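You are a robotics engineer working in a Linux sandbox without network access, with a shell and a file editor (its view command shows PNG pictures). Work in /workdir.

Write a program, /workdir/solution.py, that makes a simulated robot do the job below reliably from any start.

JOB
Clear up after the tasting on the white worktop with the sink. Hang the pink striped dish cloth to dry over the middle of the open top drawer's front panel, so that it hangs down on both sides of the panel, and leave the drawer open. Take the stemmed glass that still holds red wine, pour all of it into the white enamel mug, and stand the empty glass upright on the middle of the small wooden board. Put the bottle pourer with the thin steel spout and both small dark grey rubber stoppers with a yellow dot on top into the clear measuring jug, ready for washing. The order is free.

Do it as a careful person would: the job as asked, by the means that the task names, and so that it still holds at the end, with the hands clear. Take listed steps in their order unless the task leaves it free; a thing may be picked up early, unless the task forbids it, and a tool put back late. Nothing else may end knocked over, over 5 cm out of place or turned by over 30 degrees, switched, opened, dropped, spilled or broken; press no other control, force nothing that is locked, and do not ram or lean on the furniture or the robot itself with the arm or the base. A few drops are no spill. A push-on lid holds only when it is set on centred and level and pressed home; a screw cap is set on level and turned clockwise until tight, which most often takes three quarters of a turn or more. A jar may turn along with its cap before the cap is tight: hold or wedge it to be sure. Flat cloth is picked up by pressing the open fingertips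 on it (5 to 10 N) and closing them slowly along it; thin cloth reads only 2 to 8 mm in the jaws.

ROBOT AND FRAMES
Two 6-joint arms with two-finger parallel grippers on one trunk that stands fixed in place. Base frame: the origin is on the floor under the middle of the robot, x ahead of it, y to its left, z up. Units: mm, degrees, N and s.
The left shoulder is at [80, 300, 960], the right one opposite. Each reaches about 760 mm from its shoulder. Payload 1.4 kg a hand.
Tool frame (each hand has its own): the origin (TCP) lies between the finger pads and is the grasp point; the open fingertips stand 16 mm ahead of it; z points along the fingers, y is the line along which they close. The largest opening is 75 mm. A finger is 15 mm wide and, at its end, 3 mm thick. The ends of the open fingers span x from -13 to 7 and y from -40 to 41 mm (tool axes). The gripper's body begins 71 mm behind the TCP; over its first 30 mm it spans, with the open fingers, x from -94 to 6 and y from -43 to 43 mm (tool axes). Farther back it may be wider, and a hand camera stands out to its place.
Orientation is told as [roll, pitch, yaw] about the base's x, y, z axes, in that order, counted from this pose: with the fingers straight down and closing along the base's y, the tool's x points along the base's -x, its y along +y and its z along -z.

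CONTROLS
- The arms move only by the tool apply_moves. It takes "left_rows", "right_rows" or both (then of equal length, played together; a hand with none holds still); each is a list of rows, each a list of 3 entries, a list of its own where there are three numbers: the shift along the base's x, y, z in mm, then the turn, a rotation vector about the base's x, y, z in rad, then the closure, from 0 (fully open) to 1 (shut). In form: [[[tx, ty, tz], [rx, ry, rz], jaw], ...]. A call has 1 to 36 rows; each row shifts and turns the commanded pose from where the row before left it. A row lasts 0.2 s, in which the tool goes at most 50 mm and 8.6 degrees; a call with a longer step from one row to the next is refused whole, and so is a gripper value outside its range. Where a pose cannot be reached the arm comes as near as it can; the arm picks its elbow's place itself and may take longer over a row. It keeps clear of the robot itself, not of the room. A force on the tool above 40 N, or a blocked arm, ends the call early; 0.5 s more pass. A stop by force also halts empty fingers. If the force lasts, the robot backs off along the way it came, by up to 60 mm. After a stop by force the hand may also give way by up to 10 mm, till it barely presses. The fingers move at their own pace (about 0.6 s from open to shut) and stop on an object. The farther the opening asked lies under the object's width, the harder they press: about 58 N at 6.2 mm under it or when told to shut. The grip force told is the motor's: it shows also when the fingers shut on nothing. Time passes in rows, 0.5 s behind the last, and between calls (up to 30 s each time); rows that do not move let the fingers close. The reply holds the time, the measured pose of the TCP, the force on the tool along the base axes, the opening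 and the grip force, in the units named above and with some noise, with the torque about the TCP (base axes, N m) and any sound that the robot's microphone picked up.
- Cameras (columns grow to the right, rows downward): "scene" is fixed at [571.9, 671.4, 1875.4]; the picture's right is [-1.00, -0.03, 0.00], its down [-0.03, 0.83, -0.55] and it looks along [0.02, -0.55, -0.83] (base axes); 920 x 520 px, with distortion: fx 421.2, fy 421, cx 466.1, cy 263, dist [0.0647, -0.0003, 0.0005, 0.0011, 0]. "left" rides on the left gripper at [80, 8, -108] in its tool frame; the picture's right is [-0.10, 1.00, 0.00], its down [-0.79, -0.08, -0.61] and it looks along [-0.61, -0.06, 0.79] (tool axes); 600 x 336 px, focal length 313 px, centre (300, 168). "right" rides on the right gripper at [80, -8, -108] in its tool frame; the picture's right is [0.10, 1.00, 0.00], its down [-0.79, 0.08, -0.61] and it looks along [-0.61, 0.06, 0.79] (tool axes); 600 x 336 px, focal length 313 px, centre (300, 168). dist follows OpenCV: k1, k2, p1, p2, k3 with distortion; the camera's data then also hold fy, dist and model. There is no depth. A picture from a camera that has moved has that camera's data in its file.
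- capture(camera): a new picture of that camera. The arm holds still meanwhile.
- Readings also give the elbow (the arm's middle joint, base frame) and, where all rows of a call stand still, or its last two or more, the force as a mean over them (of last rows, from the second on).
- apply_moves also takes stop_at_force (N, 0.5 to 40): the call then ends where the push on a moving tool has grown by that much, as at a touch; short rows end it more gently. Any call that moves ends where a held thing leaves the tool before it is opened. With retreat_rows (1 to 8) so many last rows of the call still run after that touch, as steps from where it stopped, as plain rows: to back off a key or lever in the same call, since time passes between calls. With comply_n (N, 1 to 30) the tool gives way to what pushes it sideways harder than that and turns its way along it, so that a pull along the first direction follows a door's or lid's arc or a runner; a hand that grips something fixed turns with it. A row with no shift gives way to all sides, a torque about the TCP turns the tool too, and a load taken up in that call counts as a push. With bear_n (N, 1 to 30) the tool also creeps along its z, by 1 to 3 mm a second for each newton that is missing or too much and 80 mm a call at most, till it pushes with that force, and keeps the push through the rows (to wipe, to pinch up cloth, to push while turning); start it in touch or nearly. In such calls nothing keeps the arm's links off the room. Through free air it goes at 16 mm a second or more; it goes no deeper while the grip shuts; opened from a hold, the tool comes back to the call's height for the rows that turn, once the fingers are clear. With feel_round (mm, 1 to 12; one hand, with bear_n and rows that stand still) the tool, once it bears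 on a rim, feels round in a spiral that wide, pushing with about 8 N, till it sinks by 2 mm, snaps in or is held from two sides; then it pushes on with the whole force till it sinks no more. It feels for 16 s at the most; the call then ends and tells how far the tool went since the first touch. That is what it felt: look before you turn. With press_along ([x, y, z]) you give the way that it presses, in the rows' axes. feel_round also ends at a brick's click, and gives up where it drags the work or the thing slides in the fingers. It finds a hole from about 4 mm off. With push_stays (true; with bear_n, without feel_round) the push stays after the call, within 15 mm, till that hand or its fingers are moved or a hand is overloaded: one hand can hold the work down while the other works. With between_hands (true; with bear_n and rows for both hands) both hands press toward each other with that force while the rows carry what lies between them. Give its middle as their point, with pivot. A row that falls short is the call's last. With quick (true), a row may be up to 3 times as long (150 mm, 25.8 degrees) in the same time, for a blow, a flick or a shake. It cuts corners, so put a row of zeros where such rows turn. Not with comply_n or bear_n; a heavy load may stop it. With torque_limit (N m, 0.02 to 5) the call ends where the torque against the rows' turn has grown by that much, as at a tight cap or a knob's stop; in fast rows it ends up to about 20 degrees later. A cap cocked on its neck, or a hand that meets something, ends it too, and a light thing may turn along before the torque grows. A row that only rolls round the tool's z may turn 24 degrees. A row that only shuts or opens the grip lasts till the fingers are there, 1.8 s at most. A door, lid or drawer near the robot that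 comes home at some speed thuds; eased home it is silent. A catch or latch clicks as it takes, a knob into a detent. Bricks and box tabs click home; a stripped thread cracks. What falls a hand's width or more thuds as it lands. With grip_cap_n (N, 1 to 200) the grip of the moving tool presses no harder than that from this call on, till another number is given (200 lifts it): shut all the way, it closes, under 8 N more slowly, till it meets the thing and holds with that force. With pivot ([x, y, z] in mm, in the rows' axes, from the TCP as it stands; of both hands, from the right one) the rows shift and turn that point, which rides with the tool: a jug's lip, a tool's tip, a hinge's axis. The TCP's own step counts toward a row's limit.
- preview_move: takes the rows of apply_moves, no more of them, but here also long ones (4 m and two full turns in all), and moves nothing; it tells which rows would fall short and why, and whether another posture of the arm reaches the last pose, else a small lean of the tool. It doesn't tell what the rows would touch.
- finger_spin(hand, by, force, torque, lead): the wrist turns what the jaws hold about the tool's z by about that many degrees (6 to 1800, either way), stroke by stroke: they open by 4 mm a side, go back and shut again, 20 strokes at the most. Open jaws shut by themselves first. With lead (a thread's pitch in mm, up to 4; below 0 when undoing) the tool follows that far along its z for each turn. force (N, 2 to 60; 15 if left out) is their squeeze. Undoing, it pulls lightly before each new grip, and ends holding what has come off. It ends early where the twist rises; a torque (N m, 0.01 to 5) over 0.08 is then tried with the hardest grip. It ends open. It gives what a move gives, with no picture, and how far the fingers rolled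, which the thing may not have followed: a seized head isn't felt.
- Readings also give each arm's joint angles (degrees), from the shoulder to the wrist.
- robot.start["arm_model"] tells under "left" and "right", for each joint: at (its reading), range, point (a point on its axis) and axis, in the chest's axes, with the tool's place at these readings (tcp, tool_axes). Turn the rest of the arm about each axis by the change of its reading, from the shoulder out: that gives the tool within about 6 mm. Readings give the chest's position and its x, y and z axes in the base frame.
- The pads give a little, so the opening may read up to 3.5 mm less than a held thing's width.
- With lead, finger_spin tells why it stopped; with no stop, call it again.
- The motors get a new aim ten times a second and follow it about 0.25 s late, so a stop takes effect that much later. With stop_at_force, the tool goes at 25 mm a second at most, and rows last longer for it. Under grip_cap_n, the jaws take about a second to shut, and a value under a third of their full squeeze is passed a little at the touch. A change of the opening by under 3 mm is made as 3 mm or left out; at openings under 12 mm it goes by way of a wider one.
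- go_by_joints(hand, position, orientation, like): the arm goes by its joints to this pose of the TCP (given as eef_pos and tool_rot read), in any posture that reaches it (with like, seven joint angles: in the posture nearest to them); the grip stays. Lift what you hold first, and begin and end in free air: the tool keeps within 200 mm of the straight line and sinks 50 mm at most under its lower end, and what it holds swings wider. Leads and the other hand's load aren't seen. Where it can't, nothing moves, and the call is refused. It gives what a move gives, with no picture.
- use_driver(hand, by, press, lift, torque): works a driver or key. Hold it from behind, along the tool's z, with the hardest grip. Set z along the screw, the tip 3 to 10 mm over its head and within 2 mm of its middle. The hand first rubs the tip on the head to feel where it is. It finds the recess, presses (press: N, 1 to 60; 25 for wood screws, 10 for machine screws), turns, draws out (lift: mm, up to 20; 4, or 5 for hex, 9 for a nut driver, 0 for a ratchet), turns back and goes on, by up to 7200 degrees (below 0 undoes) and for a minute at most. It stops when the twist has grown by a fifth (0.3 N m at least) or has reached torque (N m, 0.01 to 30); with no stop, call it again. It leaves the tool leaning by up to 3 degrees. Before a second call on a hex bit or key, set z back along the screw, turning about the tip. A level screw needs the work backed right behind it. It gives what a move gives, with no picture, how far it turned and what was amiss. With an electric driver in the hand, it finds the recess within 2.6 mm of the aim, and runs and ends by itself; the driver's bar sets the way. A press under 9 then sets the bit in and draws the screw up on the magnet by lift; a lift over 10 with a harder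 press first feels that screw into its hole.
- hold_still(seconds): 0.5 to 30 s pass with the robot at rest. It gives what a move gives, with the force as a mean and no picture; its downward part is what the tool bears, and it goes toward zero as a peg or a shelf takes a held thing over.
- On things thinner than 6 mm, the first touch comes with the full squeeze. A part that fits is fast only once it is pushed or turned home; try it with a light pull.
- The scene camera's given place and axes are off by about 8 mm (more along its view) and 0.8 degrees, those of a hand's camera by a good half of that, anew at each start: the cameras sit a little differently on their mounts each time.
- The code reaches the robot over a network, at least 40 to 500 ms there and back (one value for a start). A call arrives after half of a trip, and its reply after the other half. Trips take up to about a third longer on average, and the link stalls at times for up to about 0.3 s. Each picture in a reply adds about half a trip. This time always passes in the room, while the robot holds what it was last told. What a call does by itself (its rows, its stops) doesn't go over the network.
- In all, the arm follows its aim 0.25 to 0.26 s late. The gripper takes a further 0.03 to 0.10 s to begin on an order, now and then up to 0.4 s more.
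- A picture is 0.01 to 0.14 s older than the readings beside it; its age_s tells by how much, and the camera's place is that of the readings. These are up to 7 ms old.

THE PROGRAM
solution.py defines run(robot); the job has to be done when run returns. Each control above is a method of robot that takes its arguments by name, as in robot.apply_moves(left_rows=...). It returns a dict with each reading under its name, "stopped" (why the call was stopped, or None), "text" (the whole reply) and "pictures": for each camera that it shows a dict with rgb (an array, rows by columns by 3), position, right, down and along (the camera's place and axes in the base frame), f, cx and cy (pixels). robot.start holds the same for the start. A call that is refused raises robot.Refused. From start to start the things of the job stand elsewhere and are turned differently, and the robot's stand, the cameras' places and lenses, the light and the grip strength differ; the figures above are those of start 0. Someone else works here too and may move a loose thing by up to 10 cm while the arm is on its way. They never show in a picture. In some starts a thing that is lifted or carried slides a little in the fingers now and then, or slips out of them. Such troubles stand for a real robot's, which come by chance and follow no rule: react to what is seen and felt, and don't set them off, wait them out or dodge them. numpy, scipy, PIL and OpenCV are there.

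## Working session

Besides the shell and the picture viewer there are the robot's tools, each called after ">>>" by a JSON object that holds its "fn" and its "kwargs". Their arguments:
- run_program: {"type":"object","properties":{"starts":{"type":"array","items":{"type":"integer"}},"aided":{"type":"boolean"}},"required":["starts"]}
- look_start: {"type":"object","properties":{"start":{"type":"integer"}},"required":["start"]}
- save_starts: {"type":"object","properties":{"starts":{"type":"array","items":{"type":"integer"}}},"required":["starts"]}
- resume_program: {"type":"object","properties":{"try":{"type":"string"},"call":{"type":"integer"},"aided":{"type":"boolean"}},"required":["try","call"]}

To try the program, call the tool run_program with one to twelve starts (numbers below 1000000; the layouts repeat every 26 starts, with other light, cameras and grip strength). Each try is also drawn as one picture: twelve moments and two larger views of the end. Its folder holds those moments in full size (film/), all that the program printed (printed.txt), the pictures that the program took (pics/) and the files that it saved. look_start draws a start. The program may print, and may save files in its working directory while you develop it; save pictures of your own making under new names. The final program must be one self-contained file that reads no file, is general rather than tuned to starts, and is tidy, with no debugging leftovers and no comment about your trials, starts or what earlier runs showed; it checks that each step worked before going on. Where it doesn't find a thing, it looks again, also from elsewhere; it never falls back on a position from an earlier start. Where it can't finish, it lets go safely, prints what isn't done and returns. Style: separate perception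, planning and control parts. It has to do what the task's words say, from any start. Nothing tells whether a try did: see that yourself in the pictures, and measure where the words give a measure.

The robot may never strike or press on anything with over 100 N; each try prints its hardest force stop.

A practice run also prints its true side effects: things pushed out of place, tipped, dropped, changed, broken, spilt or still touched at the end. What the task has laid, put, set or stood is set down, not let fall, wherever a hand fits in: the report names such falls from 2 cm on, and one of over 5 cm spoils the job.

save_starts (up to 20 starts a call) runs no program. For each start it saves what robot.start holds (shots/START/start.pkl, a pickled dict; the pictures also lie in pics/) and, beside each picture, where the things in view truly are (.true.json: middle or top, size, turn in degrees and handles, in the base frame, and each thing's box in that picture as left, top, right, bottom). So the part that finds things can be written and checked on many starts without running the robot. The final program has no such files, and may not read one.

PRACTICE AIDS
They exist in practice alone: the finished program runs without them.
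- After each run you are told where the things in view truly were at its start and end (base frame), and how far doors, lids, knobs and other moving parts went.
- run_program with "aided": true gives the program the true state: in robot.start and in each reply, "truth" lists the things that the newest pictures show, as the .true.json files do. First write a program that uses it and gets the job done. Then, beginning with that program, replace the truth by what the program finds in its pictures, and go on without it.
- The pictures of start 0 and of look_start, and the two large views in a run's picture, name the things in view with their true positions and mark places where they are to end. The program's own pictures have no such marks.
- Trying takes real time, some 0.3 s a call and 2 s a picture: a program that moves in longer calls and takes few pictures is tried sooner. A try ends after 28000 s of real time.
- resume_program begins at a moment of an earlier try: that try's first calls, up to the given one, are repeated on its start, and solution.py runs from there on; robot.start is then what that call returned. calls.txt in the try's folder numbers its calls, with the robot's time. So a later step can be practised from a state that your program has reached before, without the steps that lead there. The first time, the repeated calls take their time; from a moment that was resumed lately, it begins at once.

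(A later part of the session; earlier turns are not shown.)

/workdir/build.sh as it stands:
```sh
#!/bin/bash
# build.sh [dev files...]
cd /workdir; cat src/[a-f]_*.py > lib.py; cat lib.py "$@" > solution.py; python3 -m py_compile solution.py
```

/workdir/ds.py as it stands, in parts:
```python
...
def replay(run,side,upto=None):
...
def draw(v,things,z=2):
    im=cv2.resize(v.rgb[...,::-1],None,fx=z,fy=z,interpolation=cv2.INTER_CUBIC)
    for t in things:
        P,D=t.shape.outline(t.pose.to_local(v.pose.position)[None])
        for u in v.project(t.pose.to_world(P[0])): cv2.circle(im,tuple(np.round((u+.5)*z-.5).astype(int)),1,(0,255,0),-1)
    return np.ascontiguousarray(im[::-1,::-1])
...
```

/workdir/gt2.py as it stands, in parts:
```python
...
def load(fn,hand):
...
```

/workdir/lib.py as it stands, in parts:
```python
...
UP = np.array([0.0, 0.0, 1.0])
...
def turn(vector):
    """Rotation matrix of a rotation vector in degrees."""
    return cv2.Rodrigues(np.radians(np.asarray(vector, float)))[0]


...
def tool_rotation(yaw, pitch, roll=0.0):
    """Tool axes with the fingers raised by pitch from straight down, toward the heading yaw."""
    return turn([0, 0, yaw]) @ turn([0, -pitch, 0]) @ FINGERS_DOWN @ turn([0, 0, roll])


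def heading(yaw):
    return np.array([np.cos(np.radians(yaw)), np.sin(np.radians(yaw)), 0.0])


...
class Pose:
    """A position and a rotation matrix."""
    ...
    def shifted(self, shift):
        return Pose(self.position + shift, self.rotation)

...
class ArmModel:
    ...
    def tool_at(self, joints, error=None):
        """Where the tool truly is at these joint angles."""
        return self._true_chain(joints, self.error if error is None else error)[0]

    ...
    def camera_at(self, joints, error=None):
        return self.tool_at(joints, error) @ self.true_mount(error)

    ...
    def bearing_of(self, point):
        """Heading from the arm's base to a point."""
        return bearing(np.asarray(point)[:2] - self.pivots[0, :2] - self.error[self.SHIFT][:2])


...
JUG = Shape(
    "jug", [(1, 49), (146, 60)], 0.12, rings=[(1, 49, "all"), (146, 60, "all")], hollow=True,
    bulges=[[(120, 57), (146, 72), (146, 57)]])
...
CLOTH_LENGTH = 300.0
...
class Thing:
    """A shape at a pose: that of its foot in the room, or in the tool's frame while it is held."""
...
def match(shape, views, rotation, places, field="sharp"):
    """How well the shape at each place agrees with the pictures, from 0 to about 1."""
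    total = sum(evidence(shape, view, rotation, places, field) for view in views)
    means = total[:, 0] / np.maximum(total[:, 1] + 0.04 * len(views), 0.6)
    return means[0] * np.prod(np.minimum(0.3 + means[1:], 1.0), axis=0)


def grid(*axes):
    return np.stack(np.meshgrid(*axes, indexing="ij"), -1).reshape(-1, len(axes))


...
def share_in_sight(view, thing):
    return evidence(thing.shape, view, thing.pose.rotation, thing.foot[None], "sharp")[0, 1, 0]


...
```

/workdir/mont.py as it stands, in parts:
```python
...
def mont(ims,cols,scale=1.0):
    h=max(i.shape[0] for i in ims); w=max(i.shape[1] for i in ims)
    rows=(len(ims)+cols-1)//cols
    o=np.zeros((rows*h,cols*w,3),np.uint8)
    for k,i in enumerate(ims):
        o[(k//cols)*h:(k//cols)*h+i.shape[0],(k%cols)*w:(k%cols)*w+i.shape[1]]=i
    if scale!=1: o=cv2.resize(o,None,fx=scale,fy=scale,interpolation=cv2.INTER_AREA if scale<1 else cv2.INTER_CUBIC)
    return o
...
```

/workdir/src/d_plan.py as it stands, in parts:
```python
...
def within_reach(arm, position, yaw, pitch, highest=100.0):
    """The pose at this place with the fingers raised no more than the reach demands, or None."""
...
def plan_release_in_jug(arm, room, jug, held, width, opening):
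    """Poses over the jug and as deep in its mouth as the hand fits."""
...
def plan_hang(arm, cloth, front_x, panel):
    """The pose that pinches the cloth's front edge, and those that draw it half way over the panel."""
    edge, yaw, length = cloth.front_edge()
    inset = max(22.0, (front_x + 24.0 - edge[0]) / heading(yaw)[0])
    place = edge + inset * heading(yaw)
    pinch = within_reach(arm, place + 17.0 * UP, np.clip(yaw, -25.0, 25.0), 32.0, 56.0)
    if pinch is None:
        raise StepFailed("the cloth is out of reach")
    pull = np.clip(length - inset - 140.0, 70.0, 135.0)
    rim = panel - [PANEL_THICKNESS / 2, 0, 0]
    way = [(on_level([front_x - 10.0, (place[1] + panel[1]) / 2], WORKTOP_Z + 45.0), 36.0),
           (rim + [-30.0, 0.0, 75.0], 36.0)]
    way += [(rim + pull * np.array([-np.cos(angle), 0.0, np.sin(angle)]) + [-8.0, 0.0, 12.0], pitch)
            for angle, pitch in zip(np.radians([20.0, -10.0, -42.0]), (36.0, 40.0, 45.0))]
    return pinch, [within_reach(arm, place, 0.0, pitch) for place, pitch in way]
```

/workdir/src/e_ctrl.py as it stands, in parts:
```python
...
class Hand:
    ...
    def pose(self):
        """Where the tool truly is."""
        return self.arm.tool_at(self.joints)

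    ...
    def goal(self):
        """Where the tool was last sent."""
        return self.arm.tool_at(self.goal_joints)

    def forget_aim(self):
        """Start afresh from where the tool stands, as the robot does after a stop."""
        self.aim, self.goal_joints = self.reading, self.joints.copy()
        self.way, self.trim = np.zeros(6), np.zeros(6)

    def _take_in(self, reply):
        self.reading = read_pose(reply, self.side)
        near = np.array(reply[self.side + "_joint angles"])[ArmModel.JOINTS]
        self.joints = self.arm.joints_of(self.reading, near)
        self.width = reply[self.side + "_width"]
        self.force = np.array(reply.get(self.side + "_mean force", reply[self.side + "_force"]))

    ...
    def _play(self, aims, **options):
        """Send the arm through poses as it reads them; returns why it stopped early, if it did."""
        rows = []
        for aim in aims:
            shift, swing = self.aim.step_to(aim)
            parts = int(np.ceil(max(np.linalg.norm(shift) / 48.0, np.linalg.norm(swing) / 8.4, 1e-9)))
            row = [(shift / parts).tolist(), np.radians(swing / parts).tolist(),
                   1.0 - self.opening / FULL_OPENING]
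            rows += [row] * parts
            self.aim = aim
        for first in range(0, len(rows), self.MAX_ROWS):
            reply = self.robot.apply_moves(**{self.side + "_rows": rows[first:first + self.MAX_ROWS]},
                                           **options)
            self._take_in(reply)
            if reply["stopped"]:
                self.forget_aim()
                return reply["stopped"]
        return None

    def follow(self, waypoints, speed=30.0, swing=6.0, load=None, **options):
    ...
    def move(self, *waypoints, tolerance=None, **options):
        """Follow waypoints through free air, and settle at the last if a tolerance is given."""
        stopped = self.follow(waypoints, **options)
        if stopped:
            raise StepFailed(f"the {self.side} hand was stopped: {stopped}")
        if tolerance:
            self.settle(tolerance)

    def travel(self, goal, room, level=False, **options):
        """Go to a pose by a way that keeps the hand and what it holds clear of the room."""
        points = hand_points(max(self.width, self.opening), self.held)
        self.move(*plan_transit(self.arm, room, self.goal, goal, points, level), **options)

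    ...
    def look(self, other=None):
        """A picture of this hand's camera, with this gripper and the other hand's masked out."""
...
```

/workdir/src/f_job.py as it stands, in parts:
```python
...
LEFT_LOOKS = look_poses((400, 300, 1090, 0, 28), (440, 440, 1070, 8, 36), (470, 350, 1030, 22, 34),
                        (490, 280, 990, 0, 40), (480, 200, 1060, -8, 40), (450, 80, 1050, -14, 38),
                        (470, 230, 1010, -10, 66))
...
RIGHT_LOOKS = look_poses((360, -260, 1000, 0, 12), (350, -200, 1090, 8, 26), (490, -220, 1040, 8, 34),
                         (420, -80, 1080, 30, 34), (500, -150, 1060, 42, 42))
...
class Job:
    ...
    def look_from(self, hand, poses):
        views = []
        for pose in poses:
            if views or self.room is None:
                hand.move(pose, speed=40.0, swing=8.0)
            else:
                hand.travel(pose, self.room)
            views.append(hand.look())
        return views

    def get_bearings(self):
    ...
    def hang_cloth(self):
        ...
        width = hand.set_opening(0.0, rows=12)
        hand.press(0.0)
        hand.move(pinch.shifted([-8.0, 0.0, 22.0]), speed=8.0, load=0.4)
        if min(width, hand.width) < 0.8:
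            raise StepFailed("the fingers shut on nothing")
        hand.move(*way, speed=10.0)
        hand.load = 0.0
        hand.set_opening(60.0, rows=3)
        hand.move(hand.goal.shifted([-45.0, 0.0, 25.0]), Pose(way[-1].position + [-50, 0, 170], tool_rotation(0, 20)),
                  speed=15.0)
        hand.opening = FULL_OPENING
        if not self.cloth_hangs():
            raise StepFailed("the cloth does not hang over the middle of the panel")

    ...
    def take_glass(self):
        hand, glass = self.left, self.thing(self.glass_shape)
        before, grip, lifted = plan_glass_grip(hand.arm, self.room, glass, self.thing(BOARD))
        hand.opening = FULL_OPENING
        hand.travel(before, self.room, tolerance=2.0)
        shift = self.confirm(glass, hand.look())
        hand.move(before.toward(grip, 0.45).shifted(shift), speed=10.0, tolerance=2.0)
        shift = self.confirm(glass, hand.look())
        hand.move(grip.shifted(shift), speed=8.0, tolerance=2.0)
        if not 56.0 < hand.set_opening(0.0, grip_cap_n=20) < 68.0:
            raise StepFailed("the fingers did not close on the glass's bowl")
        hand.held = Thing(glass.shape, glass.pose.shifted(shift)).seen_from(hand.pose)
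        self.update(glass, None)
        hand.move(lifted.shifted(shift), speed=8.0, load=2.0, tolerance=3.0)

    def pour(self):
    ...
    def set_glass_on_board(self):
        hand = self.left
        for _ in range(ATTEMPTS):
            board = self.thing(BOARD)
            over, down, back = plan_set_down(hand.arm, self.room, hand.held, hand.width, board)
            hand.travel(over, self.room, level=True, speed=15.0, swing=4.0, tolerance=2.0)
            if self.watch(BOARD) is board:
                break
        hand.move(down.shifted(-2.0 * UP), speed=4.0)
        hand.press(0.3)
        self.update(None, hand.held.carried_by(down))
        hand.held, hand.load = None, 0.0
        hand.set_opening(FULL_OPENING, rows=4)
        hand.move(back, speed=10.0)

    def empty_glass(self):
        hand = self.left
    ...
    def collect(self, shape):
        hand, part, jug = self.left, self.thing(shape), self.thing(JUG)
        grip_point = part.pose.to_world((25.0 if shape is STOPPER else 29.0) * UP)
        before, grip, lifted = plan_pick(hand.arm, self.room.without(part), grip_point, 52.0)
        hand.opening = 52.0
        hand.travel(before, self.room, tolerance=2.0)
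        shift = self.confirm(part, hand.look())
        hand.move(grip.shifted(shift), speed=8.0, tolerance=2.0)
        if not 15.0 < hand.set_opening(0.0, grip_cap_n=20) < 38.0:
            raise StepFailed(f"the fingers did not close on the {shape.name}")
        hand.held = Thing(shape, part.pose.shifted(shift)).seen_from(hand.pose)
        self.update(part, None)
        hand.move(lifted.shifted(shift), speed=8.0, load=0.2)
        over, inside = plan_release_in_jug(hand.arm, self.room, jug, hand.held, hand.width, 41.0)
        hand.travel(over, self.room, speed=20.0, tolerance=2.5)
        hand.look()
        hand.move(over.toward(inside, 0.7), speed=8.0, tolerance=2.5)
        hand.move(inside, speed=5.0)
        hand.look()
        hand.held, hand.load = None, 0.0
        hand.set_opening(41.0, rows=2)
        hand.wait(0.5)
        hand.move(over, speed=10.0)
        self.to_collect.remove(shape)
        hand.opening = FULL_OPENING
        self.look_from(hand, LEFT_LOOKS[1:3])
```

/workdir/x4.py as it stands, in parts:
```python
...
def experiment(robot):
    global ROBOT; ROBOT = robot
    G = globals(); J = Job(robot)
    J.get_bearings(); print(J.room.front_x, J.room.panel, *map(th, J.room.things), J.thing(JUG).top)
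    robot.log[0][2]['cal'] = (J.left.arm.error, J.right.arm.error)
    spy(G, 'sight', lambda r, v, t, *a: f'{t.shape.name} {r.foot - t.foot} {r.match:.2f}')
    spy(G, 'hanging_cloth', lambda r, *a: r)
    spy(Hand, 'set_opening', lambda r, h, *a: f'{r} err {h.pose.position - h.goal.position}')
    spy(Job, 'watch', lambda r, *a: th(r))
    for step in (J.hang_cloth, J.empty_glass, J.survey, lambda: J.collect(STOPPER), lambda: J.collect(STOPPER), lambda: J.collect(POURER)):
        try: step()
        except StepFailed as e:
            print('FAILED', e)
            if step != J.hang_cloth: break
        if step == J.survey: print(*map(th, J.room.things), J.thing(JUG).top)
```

```bash
cd /workdir && python3 - <<'E'
import pickle
L=pickle.load(open('runs/011_start200/log.pkl','rb'))
r=L[45][2]
print({k:v for k,v in r.items() if k not in('truth','pictures','text')}); print(r['text'])
for x in L[45][1]['right_rows'][:7]: print(x)
print(L[46][2]['text'])
E
cat runs/011_start200/calls.txt | sed -n 40,60p | cut -c1-200
```

```text
{'stopped': None, 'time': 86.4, 'left_eef_pos': [402.0, 300.8, 1090.5], 'left_tool_rot': [0.0, -28.3, -0.1], 'left_force': [-2.1, 0.0, -1.2], 'left_ft_torque': [0.0, -0.04, 0.01], 'left_width': 75.0, 'left_finger_force': 0.1, 'left_joint angles': [-0.1, 3.2, 0.0, 77.3, 71.2, 89.9, -0.2], 'left_elbow': [95.1, 299.9, 1223.8], 'right_eef_pos': [324.9, -212.4, 813.7], 'right_tool_rot': [-3.0, -41.8, 4.5], 'right_force': [3.4, -0.2, -2.1], 'right_ft_torque': [0.05, -0.04, 0.04], 'right_width': 60.1, 'right_finger_force': 0.0, 'right_joint angles': [25.8, -3.0, 0.0, 158.9, -14.8, 106.9, 16.5], 'right_elbow': [66.0, -297.0, 1224.1], 'right hand out of reach, approached as far as the arm can': "row 5 (row 5: the arm would meet the robot's body; short by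 13.0 mm and 0.0 degrees)", "right joints allow a turn about the tool's z of": [100.0, -140.0], 'chest position': [0.2, -0.2, 960.0], 'chest axes': [[1.0, 0.0, 0.0], [0.0, 1.0, 0.0], [0.0, 0.0, 1.0]]}
time: 86.4
left_eef_pos: [402.0, 300.8, 1090.5]
left_tool_rot: [0.0, -28.3, -0.1]
left_force: [-2.1, 0.0, -1.2]
left_ft_torque: [0.0, -0.04, 0.01]
left_width: 75.0
left_finger_force: 0.1
left_joint angles: [-0.1, 3.2, 0.0, 77.3, 71.2, 89.9, -0.2]
left_elbow: [95.1, 299.9, 1223.8]
right_eef_pos: [324.9, -212.4, 813.7]
right_tool_rot: [-3.0, -41.8, 4.5]
right_force: [3.4, -0.2, -2.1]
right_ft_torque: [0.05, -0.04, 0.04]
right_width: 60.1
right_finger_force: 0.0
right_joint angles: [25.8, -3.0, 0.0, 158.9, -14.8, 106.9, 16.5]
right_elbow: [66.0, -297.0, 1224.1]
right hand out of reach, approached as far as the arm can: row 5 (row 5: the arm would meet the robot's body; short by 13.0 mm and 0.0 degrees)
right joints allow a turn about the tool's z of: [100.0, -140.0]
chest position: [0.2, -0.2, 960.0]
chest axes: [[1.0, 0.0, 0.0], [0.0, 1.0, 0.0], [0.0, 0.0, 1.0]]
[[-4.701002882427531, 2.2528636540285447, 5.658462290727812], [0.006882692111747388, -0.0041908621360733506, 0.0014307738674783808], 0.19999999999999996]
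[[-8.146053572030326, 0.1672768504292037, 4.584447128175725], [0.0012168272812178133, -6.929275679035605e-05, -0.001773632092275538], 0.19999999999999996]
[[-12.126801170904855, -0.2704441487814222, 6.8457156539463995], [-0.0013484499874453452, -0.0002527231155848393, 8.942305172851313e-06], 0.19999999999999996]
[[-12.0933399619733, -0.28627995642838755, 6.86911858076212], [-0.0014650513952878784, -0.00035982523881697545, 7.127455455757112e-06], 0.19999999999999996]
[[-5.327629135660175, 1.337319540008707, 11.744298810947157], [0.002950316109169718, 0.00648369658763997, -0.000371784001166903], 0.19999999999999996]
[[0.8226815185465739, 0.27695602797592755, 15.586888165211235], [0.008833096884056472, 0.04177711941009562, -0.0027394709913707025], 0.19999999999999996]
[[-0.780733693218508, -0.012124649312340807, 14.658508139725996], [0.000853593399781326, 0.042305933131889406, -0.0009199339777285268], 0.19999999999999996]
time: 88.3
left_eef_pos: [402.0, 300.9, 1090.5]
left_tool_rot: [0.0, -28.3, -0.1]
left_force: [-1.0, -0.1, -0.2]
left_ft_torque: [-0.05, 0.01, -0.02]
left_width: 75.0
left_finger_force: 0.0
left_joint angles: [-0.1, 3.3, 0.0, 77.3, 71.2, 89.9, -0.2]
left_elbow: [95.1, 299.9, 1223.8]
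right_eef_pos: [372.9, -259.4, 842.5]
right_tool_rot: [-2.0, -33.8, 3.2]
right_force: [-3.1, 0.6, -0.5]
right_ft_torque: [-0.01, -0.05, -0.05]
right_width: 75.0
right_finger_force: 0.1
right_joint angles: [9.6, 0.5, 0.0, 141.8, 4.2, 95.6, 5.3]
right_elbow: [82.2, -296.0, 1224.0]
right joints allow a turn about the tool's z of: [120.0, -130.0]
chest position: [0.2, -0.2, 960.0]
chest axes: [[1.0, 0.0, 0.0], [0.0, 1.0, 0.0], [0.0, 0.0, 1.0]]
40 70.4 s apply_moves
41 72.4 s apply_moves
42 80.4 s apply_moves
43 82.6 s apply_moves
44 84.8 s apply_moves
45 86.4 s apply_moves
46 88.3 s apply_moves
47 88.3 s capture
48 91.6 s apply_moves
49 95.2 s apply_moves
50 95.3 s capture
51 97.6 s apply_moves
52 97.7 s capture
53 100.3 s apply_moves
54 102.3 s apply_moves
55 104.7 s apply_moves
56 105.7 s apply_moves
57 113.0 s apply_moves
58 113.1 s capture
59 115.3 s apply_moves
60 115.3 s capture
```

```bash
cd /workdir && cd runs/011_start200/pics && python3 ../../../mont.py ../../../v/a.png 3 0.7 141_left.png 146_left.png 152_left.png 154_left.png 160_left.png 173_left.png 182_left.png 184_left.png 188_left.png 195_left.png 198_left.png 065_left.png; ls | grep png | tail -12; cat ../../../mont.py; cat ../../../ds.py
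```

```text
152_left.png
154_left.png
160_left.png
173_left.png
176_left.png
182_left.png
184_left.png
188_left.png
195_left.png
198_left.png
204_left.png
206_left.png
import sys,cv2,numpy as np
def mont(ims,cols,scale=1.0):
    h=max(i.shape[0] for i in ims); w=max(i.shape[1] for i in ims)
    rows=(len(ims)+cols-1)//cols
    o=np.zeros((rows*h,cols*w,3),np.uint8)
    for k,i in enumerate(ims):
        o[(k//cols)*h:(k//cols)*h+i.shape[0],(k%cols)*w:(k%cols)*w+i.shape[1]]=i
    if scale!=1: o=cv2.resize(o,None,fx=scale,fy=scale,interpolation=cv2.INTER_AREA if scale<1 else cv2.INTER_CUBIC)
    return o
if __name__=='__main__':
    out=sys.argv[1]; cols=int(sys.argv[2]); sc=float(sys.argv[3])
    ims=[]
    for f in sys.argv[4:]:
        i=cv2.imread(f); cv2.putText(i,f[-28:],(3,12),0,0.4,(0,255,0),1); ims.append(i)
    cv2.imwrite(out,mont(ims,cols,sc))
import pickle,glob,sys,time,numpy as np,cv2
from lib import *
from mont import mont
np.set_printoptions(precision=1,suppress=True,linewidth=190)
def replay(run,side,upto=None):
    L=pickle.load(open(run+'/log.pkl','rb')); A=ArmModel(L[0][2],side); V=[]; last=L[0][2]
    for i,(n,k,r) in enumerate(L[:upto]):
        if side+'_width' in r: last=r
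        if n=='capture' and k['camera']==side:
            p=r['pictures'][side]; q=A.joints_of_picture(p,np.array(last[side+'_joint angles'])[A.JOINTS])
            v=View(p,A.camera_at(q)); v.joints=q; v.call=i; v.width=last[side+'_width']; v.truth=r.get('truth')
            for part in gripper_parts(v.width): v.hide(A.tool_at(q).to_world(part),3)
            V.append(v)
    return L,A,V
def truth(L):
    T={}
    for t in L[0][2]['truth']: T.setdefault(t['name'],[]).append(np.array(t['centre'],float))
    return dict(glass=T['used tasting glass'][0],mug=T['enamel mug'][0]-[16,0,0],board=T['wooden box lid'][0],stoppers=sorted(T['vacuum stopper'],key=lambda c:c[1]),pourer=T['bottle pourer'][0],jug=T['measuring jug'][0]-[0,15,0],cloth=T['dish cloth'][0],drawer=T['top drawer'][0])
RUNS=sorted(glob.glob('runs/010_*'))
def stage1(run,side):
    import os
    L,A,V=replay(run,side); f=f'{run}/cal_{side}.pkl'
    if os.path.exists(f):
        A.error,tips=pickle.load(open(f,'rb'))
        for v in V: v.pose=A.camera_at(v.joints)
    else:
        tips=calibrate_arm(A,V); pickle.dump((A.error,tips),open(f,'wb'))
    return L,A,V,tips
def draw(v,things,z=2):
    im=cv2.resize(v.rgb[...,::-1],None,fx=z,fy=z,interpolation=cv2.INTER_CUBIC)
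    for t in things:
        P,D=t.shape.outline(t.pose.to_local(v.pose.position)[None])
        for u in v.project(t.pose.to_world(P[0])): cv2.circle(im,tuple(np.round((u+.5)*z-.5).astype(int)),1,(0,255,0),-1)
    return np.ascontiguousarray(im[::-1,::-1])
def stage2(run,side):
    L,A,V=replay(run,side); A.error=pickle.load(open(run+'/cal2.pkl','rb'))[side=='right']
    for v in V: v.pose=A.camera_at(v.joints)
    return L,A,V
```

View /workdir/v/a.png

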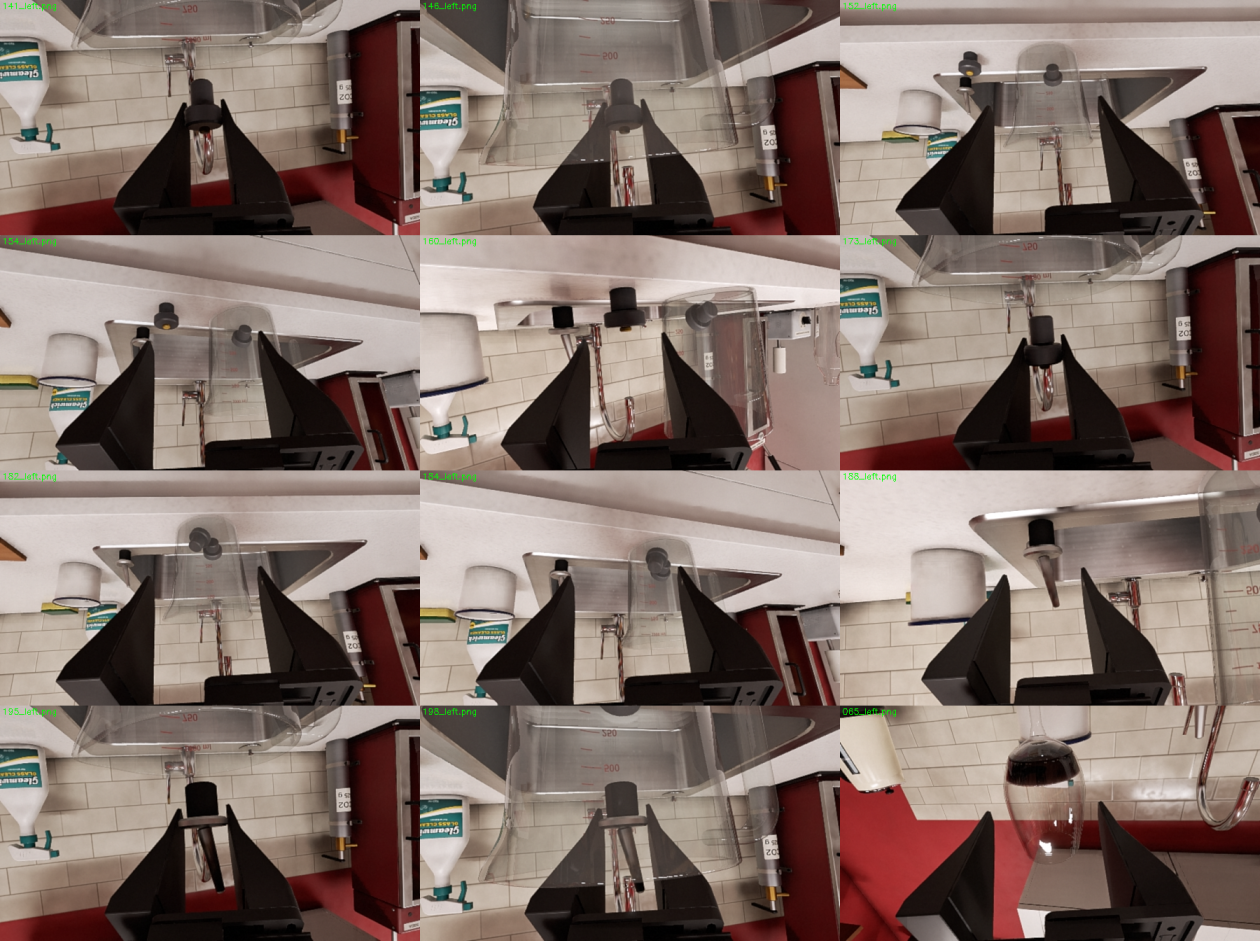

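```bash
cd /workdir && cat >> ds.py <<'E'
def live(run,side):
    L,A,V=replay(run,side); A.error=L[0][2]['cal'][side=='right']
    for v in V: v.pose=A.camera_at(v.joints); v.tool=A.tool_at(v.joints)
    return L,A,V
E
cat > e12.py <<'E'
from ds import *
ims=[]
for run in ('runs/011_start200','runs/011_start201'):
    L,A,V=live(run,'left')
    jug=Thing(JUG,Pose([629,460,910],turn([0,-2.2,0])))
    for v in V:
        if v.width<35 and v.tool.position[2]>1000:
            st=np.arange(-60,61,2.); P=jug.foot+grid(st,st,[0.])
            s=match(JUG,[v],jug.pose.rotation,P); b=P[s.argmax()]-jug.foot
            far=np.linalg.norm(P-P[s.argmax()],axis=1)>12
            print(run[-3:],v.call,v.tool.position,'share %.2f'%share_in_sight(v,jug),'best',b,'%.3f'%s.max(),'other %.3f'%s[far].max(),'median %.3f'%np.median(s))
            ims.append(draw(v,[jug],1))
cv2.imwrite('v/a.png',mont(ims[:6],2))
E
python3 e12.py
```

```text
200 115 [ 626.3  461.6 1102.4] share 0.30 best [ 16. -58.   0.] 0.068 other 0.068 median 0.005
200 120 [ 640.3  465.1 1037.7] share 0.41 best [24.  8.  0.] 0.117 other 0.111 median -0.004
200 144 [ 626.   461.2 1100.7] share 0.33 best [-2.  0.  0.] 0.099 other 0.075 median 0.003
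200 147 [ 641.5  466.9 1028.3] share 0.42 best [ 60. -20.   0.] 0.124 other 0.119 median 0.001
200 164 [ 625.9  461.6 1100.6] share 0.33 best [-2.  0.  0.] 0.086 other 0.075 median 0.006
200 167 [ 641.1  466.1 1032.3] share 0.41 best [2. 0. 0.] 0.143 other 0.123 median -0.005
201 145 [ 623.3  460.8 1103.2] share 0.17 best [2. 2. 0.] 0.057 other 0.051 median 0.005
201 152 [ 632.7  464.4 1043.8] share 0.34 best [54. 48.  0.] 0.127 other 0.119 median 0.024
201 170 [ 622.6  461.7 1101. ] share 0.17 best [ 60. -60.   0.] 0.079 other 0.070 median 0.006
201 173 [ 632.7  464.5 1037.6] share 0.36 best [30. -8.  0.] 0.132 other 0.124 median 0.029
201 188 [ 624.1  461.6 1102.2] share 0.17 best [60. -2.  0.] 0.059 other 0.059 median 0.006
201 191 [ 632.1  464.6 1030.6] share 0.38 best [ 60. -14.   0.] 0.089 other 0.082 median -0.012
```

View /workdir/v/a.png

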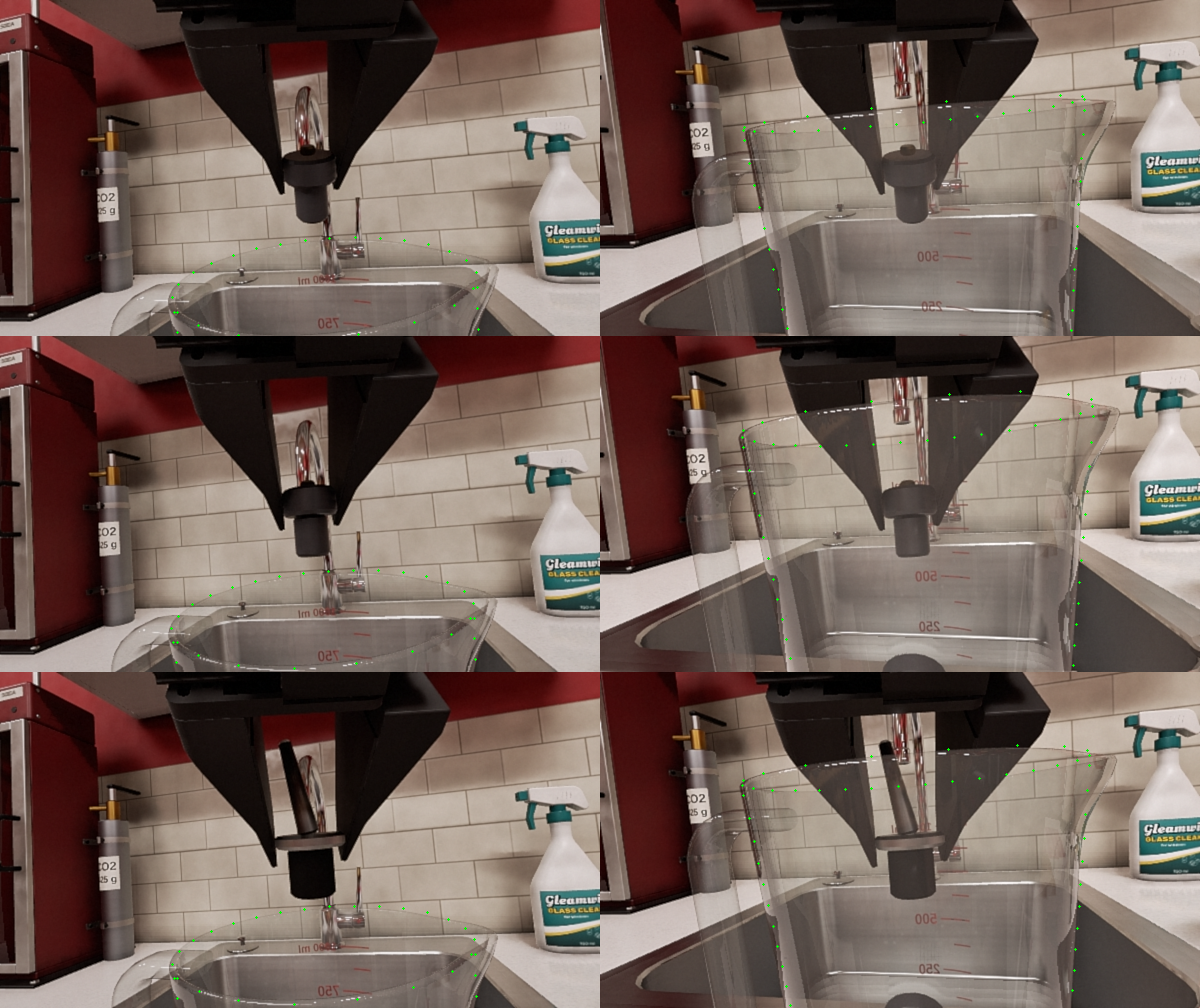

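```bash
cd /workdir && python3 - <<'E'
import re
p='src/e_ctrl.py'; s=open(p).read()
s=s.replace('''            self._take_in(reply)
            if reply["stopped"]:
                self.forget_aim()
                return reply["stopped"]
''','''            self._take_in(reply)
            stopped = reply["stopped"] or next((key for key in reply if "out of reach" in key), None)
            if stopped:
                self.forget_aim()
                return stopped
''')
open(p,'w').write(s)

p='src/d_plan.py'; s=open(p).read()
s=s.replace('''    pull = np.clip(length - inset - 140.0, 70.0, 135.0)
''','''    trailing = max(length - inset, CLOTH_LENGTH - length + inset)
    pull = np.clip(trailing - 145.0, 70.0, 128.0)
''').replace("np.radians([20.0, -10.0, -42.0])","np.radians([20.0, -10.0, -44.0])")
open(p,'w').write(s)

p='src/f_job.py'; s=open(p).read()
s=s.replace('''        hand.move(hand.goal.shifted([-45.0, 0.0, 25.0]), Pose(way[-1].position + [-50, 0, 170], tool_rotation(0, 20)),
                  speed=15.0)
''','''        hand.move(hand.goal.shifted([-18.0, 0.0, 35.0]), RIGHT_LOOKS[0], speed=15.0)
''')
s=s.replace('''        hand.move(lifted.shifted(shift), speed=8.0, load=2.0, tolerance=3.0)
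''','''        hand.look(); self.right.look(hand)
        hand.move(lifted.shifted(shift), speed=8.0, load=2.0, tolerance=3.0)
        hand.look()
''')
s=s.replace('''        hand.move(down.shifted(-2.0 * UP), speed=4.0)
''','''        hand.look()
        hand.move(down.shifted(-2.0 * UP), speed=4.0)
''')
s=s.replace('''        hand.move(back, speed=10.0)
''','''        hand.move(back, speed=10.0)
        hand.look(); self.right.look(hand)
''')
s=s.replace('''        over, inside = plan_release_in_jug(hand.arm, self.room, jug, hand.held, hand.width, 41.0)
        hand.travel(over, self.room, speed=20.0, tolerance=2.5)
        hand.look()
''','''        yaw = hand.arm.bearing_of(jug.top)
        hand.travel(within_reach(hand.arm, jug.top - 115.0 * heading(yaw) + 25.0 * UP, yaw, 24.0), self.room, speed=20.0)
        hand.look()
        over, inside = plan_release_in_jug(hand.arm, self.room, jug, hand.held, hand.width, 41.0)
        hand.travel(over, self.room, speed=20.0, tolerance=2.5)
''').replace('''        hand.move(inside, speed=5.0)
        hand.look()
''','''        hand.move(inside, speed=5.0)
''').replace("self.look_from(hand, LEFT_LOOKS[1:3])","self.look_from(hand, LEFT_LOOKS[1:2])")
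open(p,'w').write(s)
E
sed -i "s/    spy(G, 'sight'/    spy(G, 'sight'/" x4.py; ./build.sh src/dev_log.py x4.py
```

```text
(no output)
```

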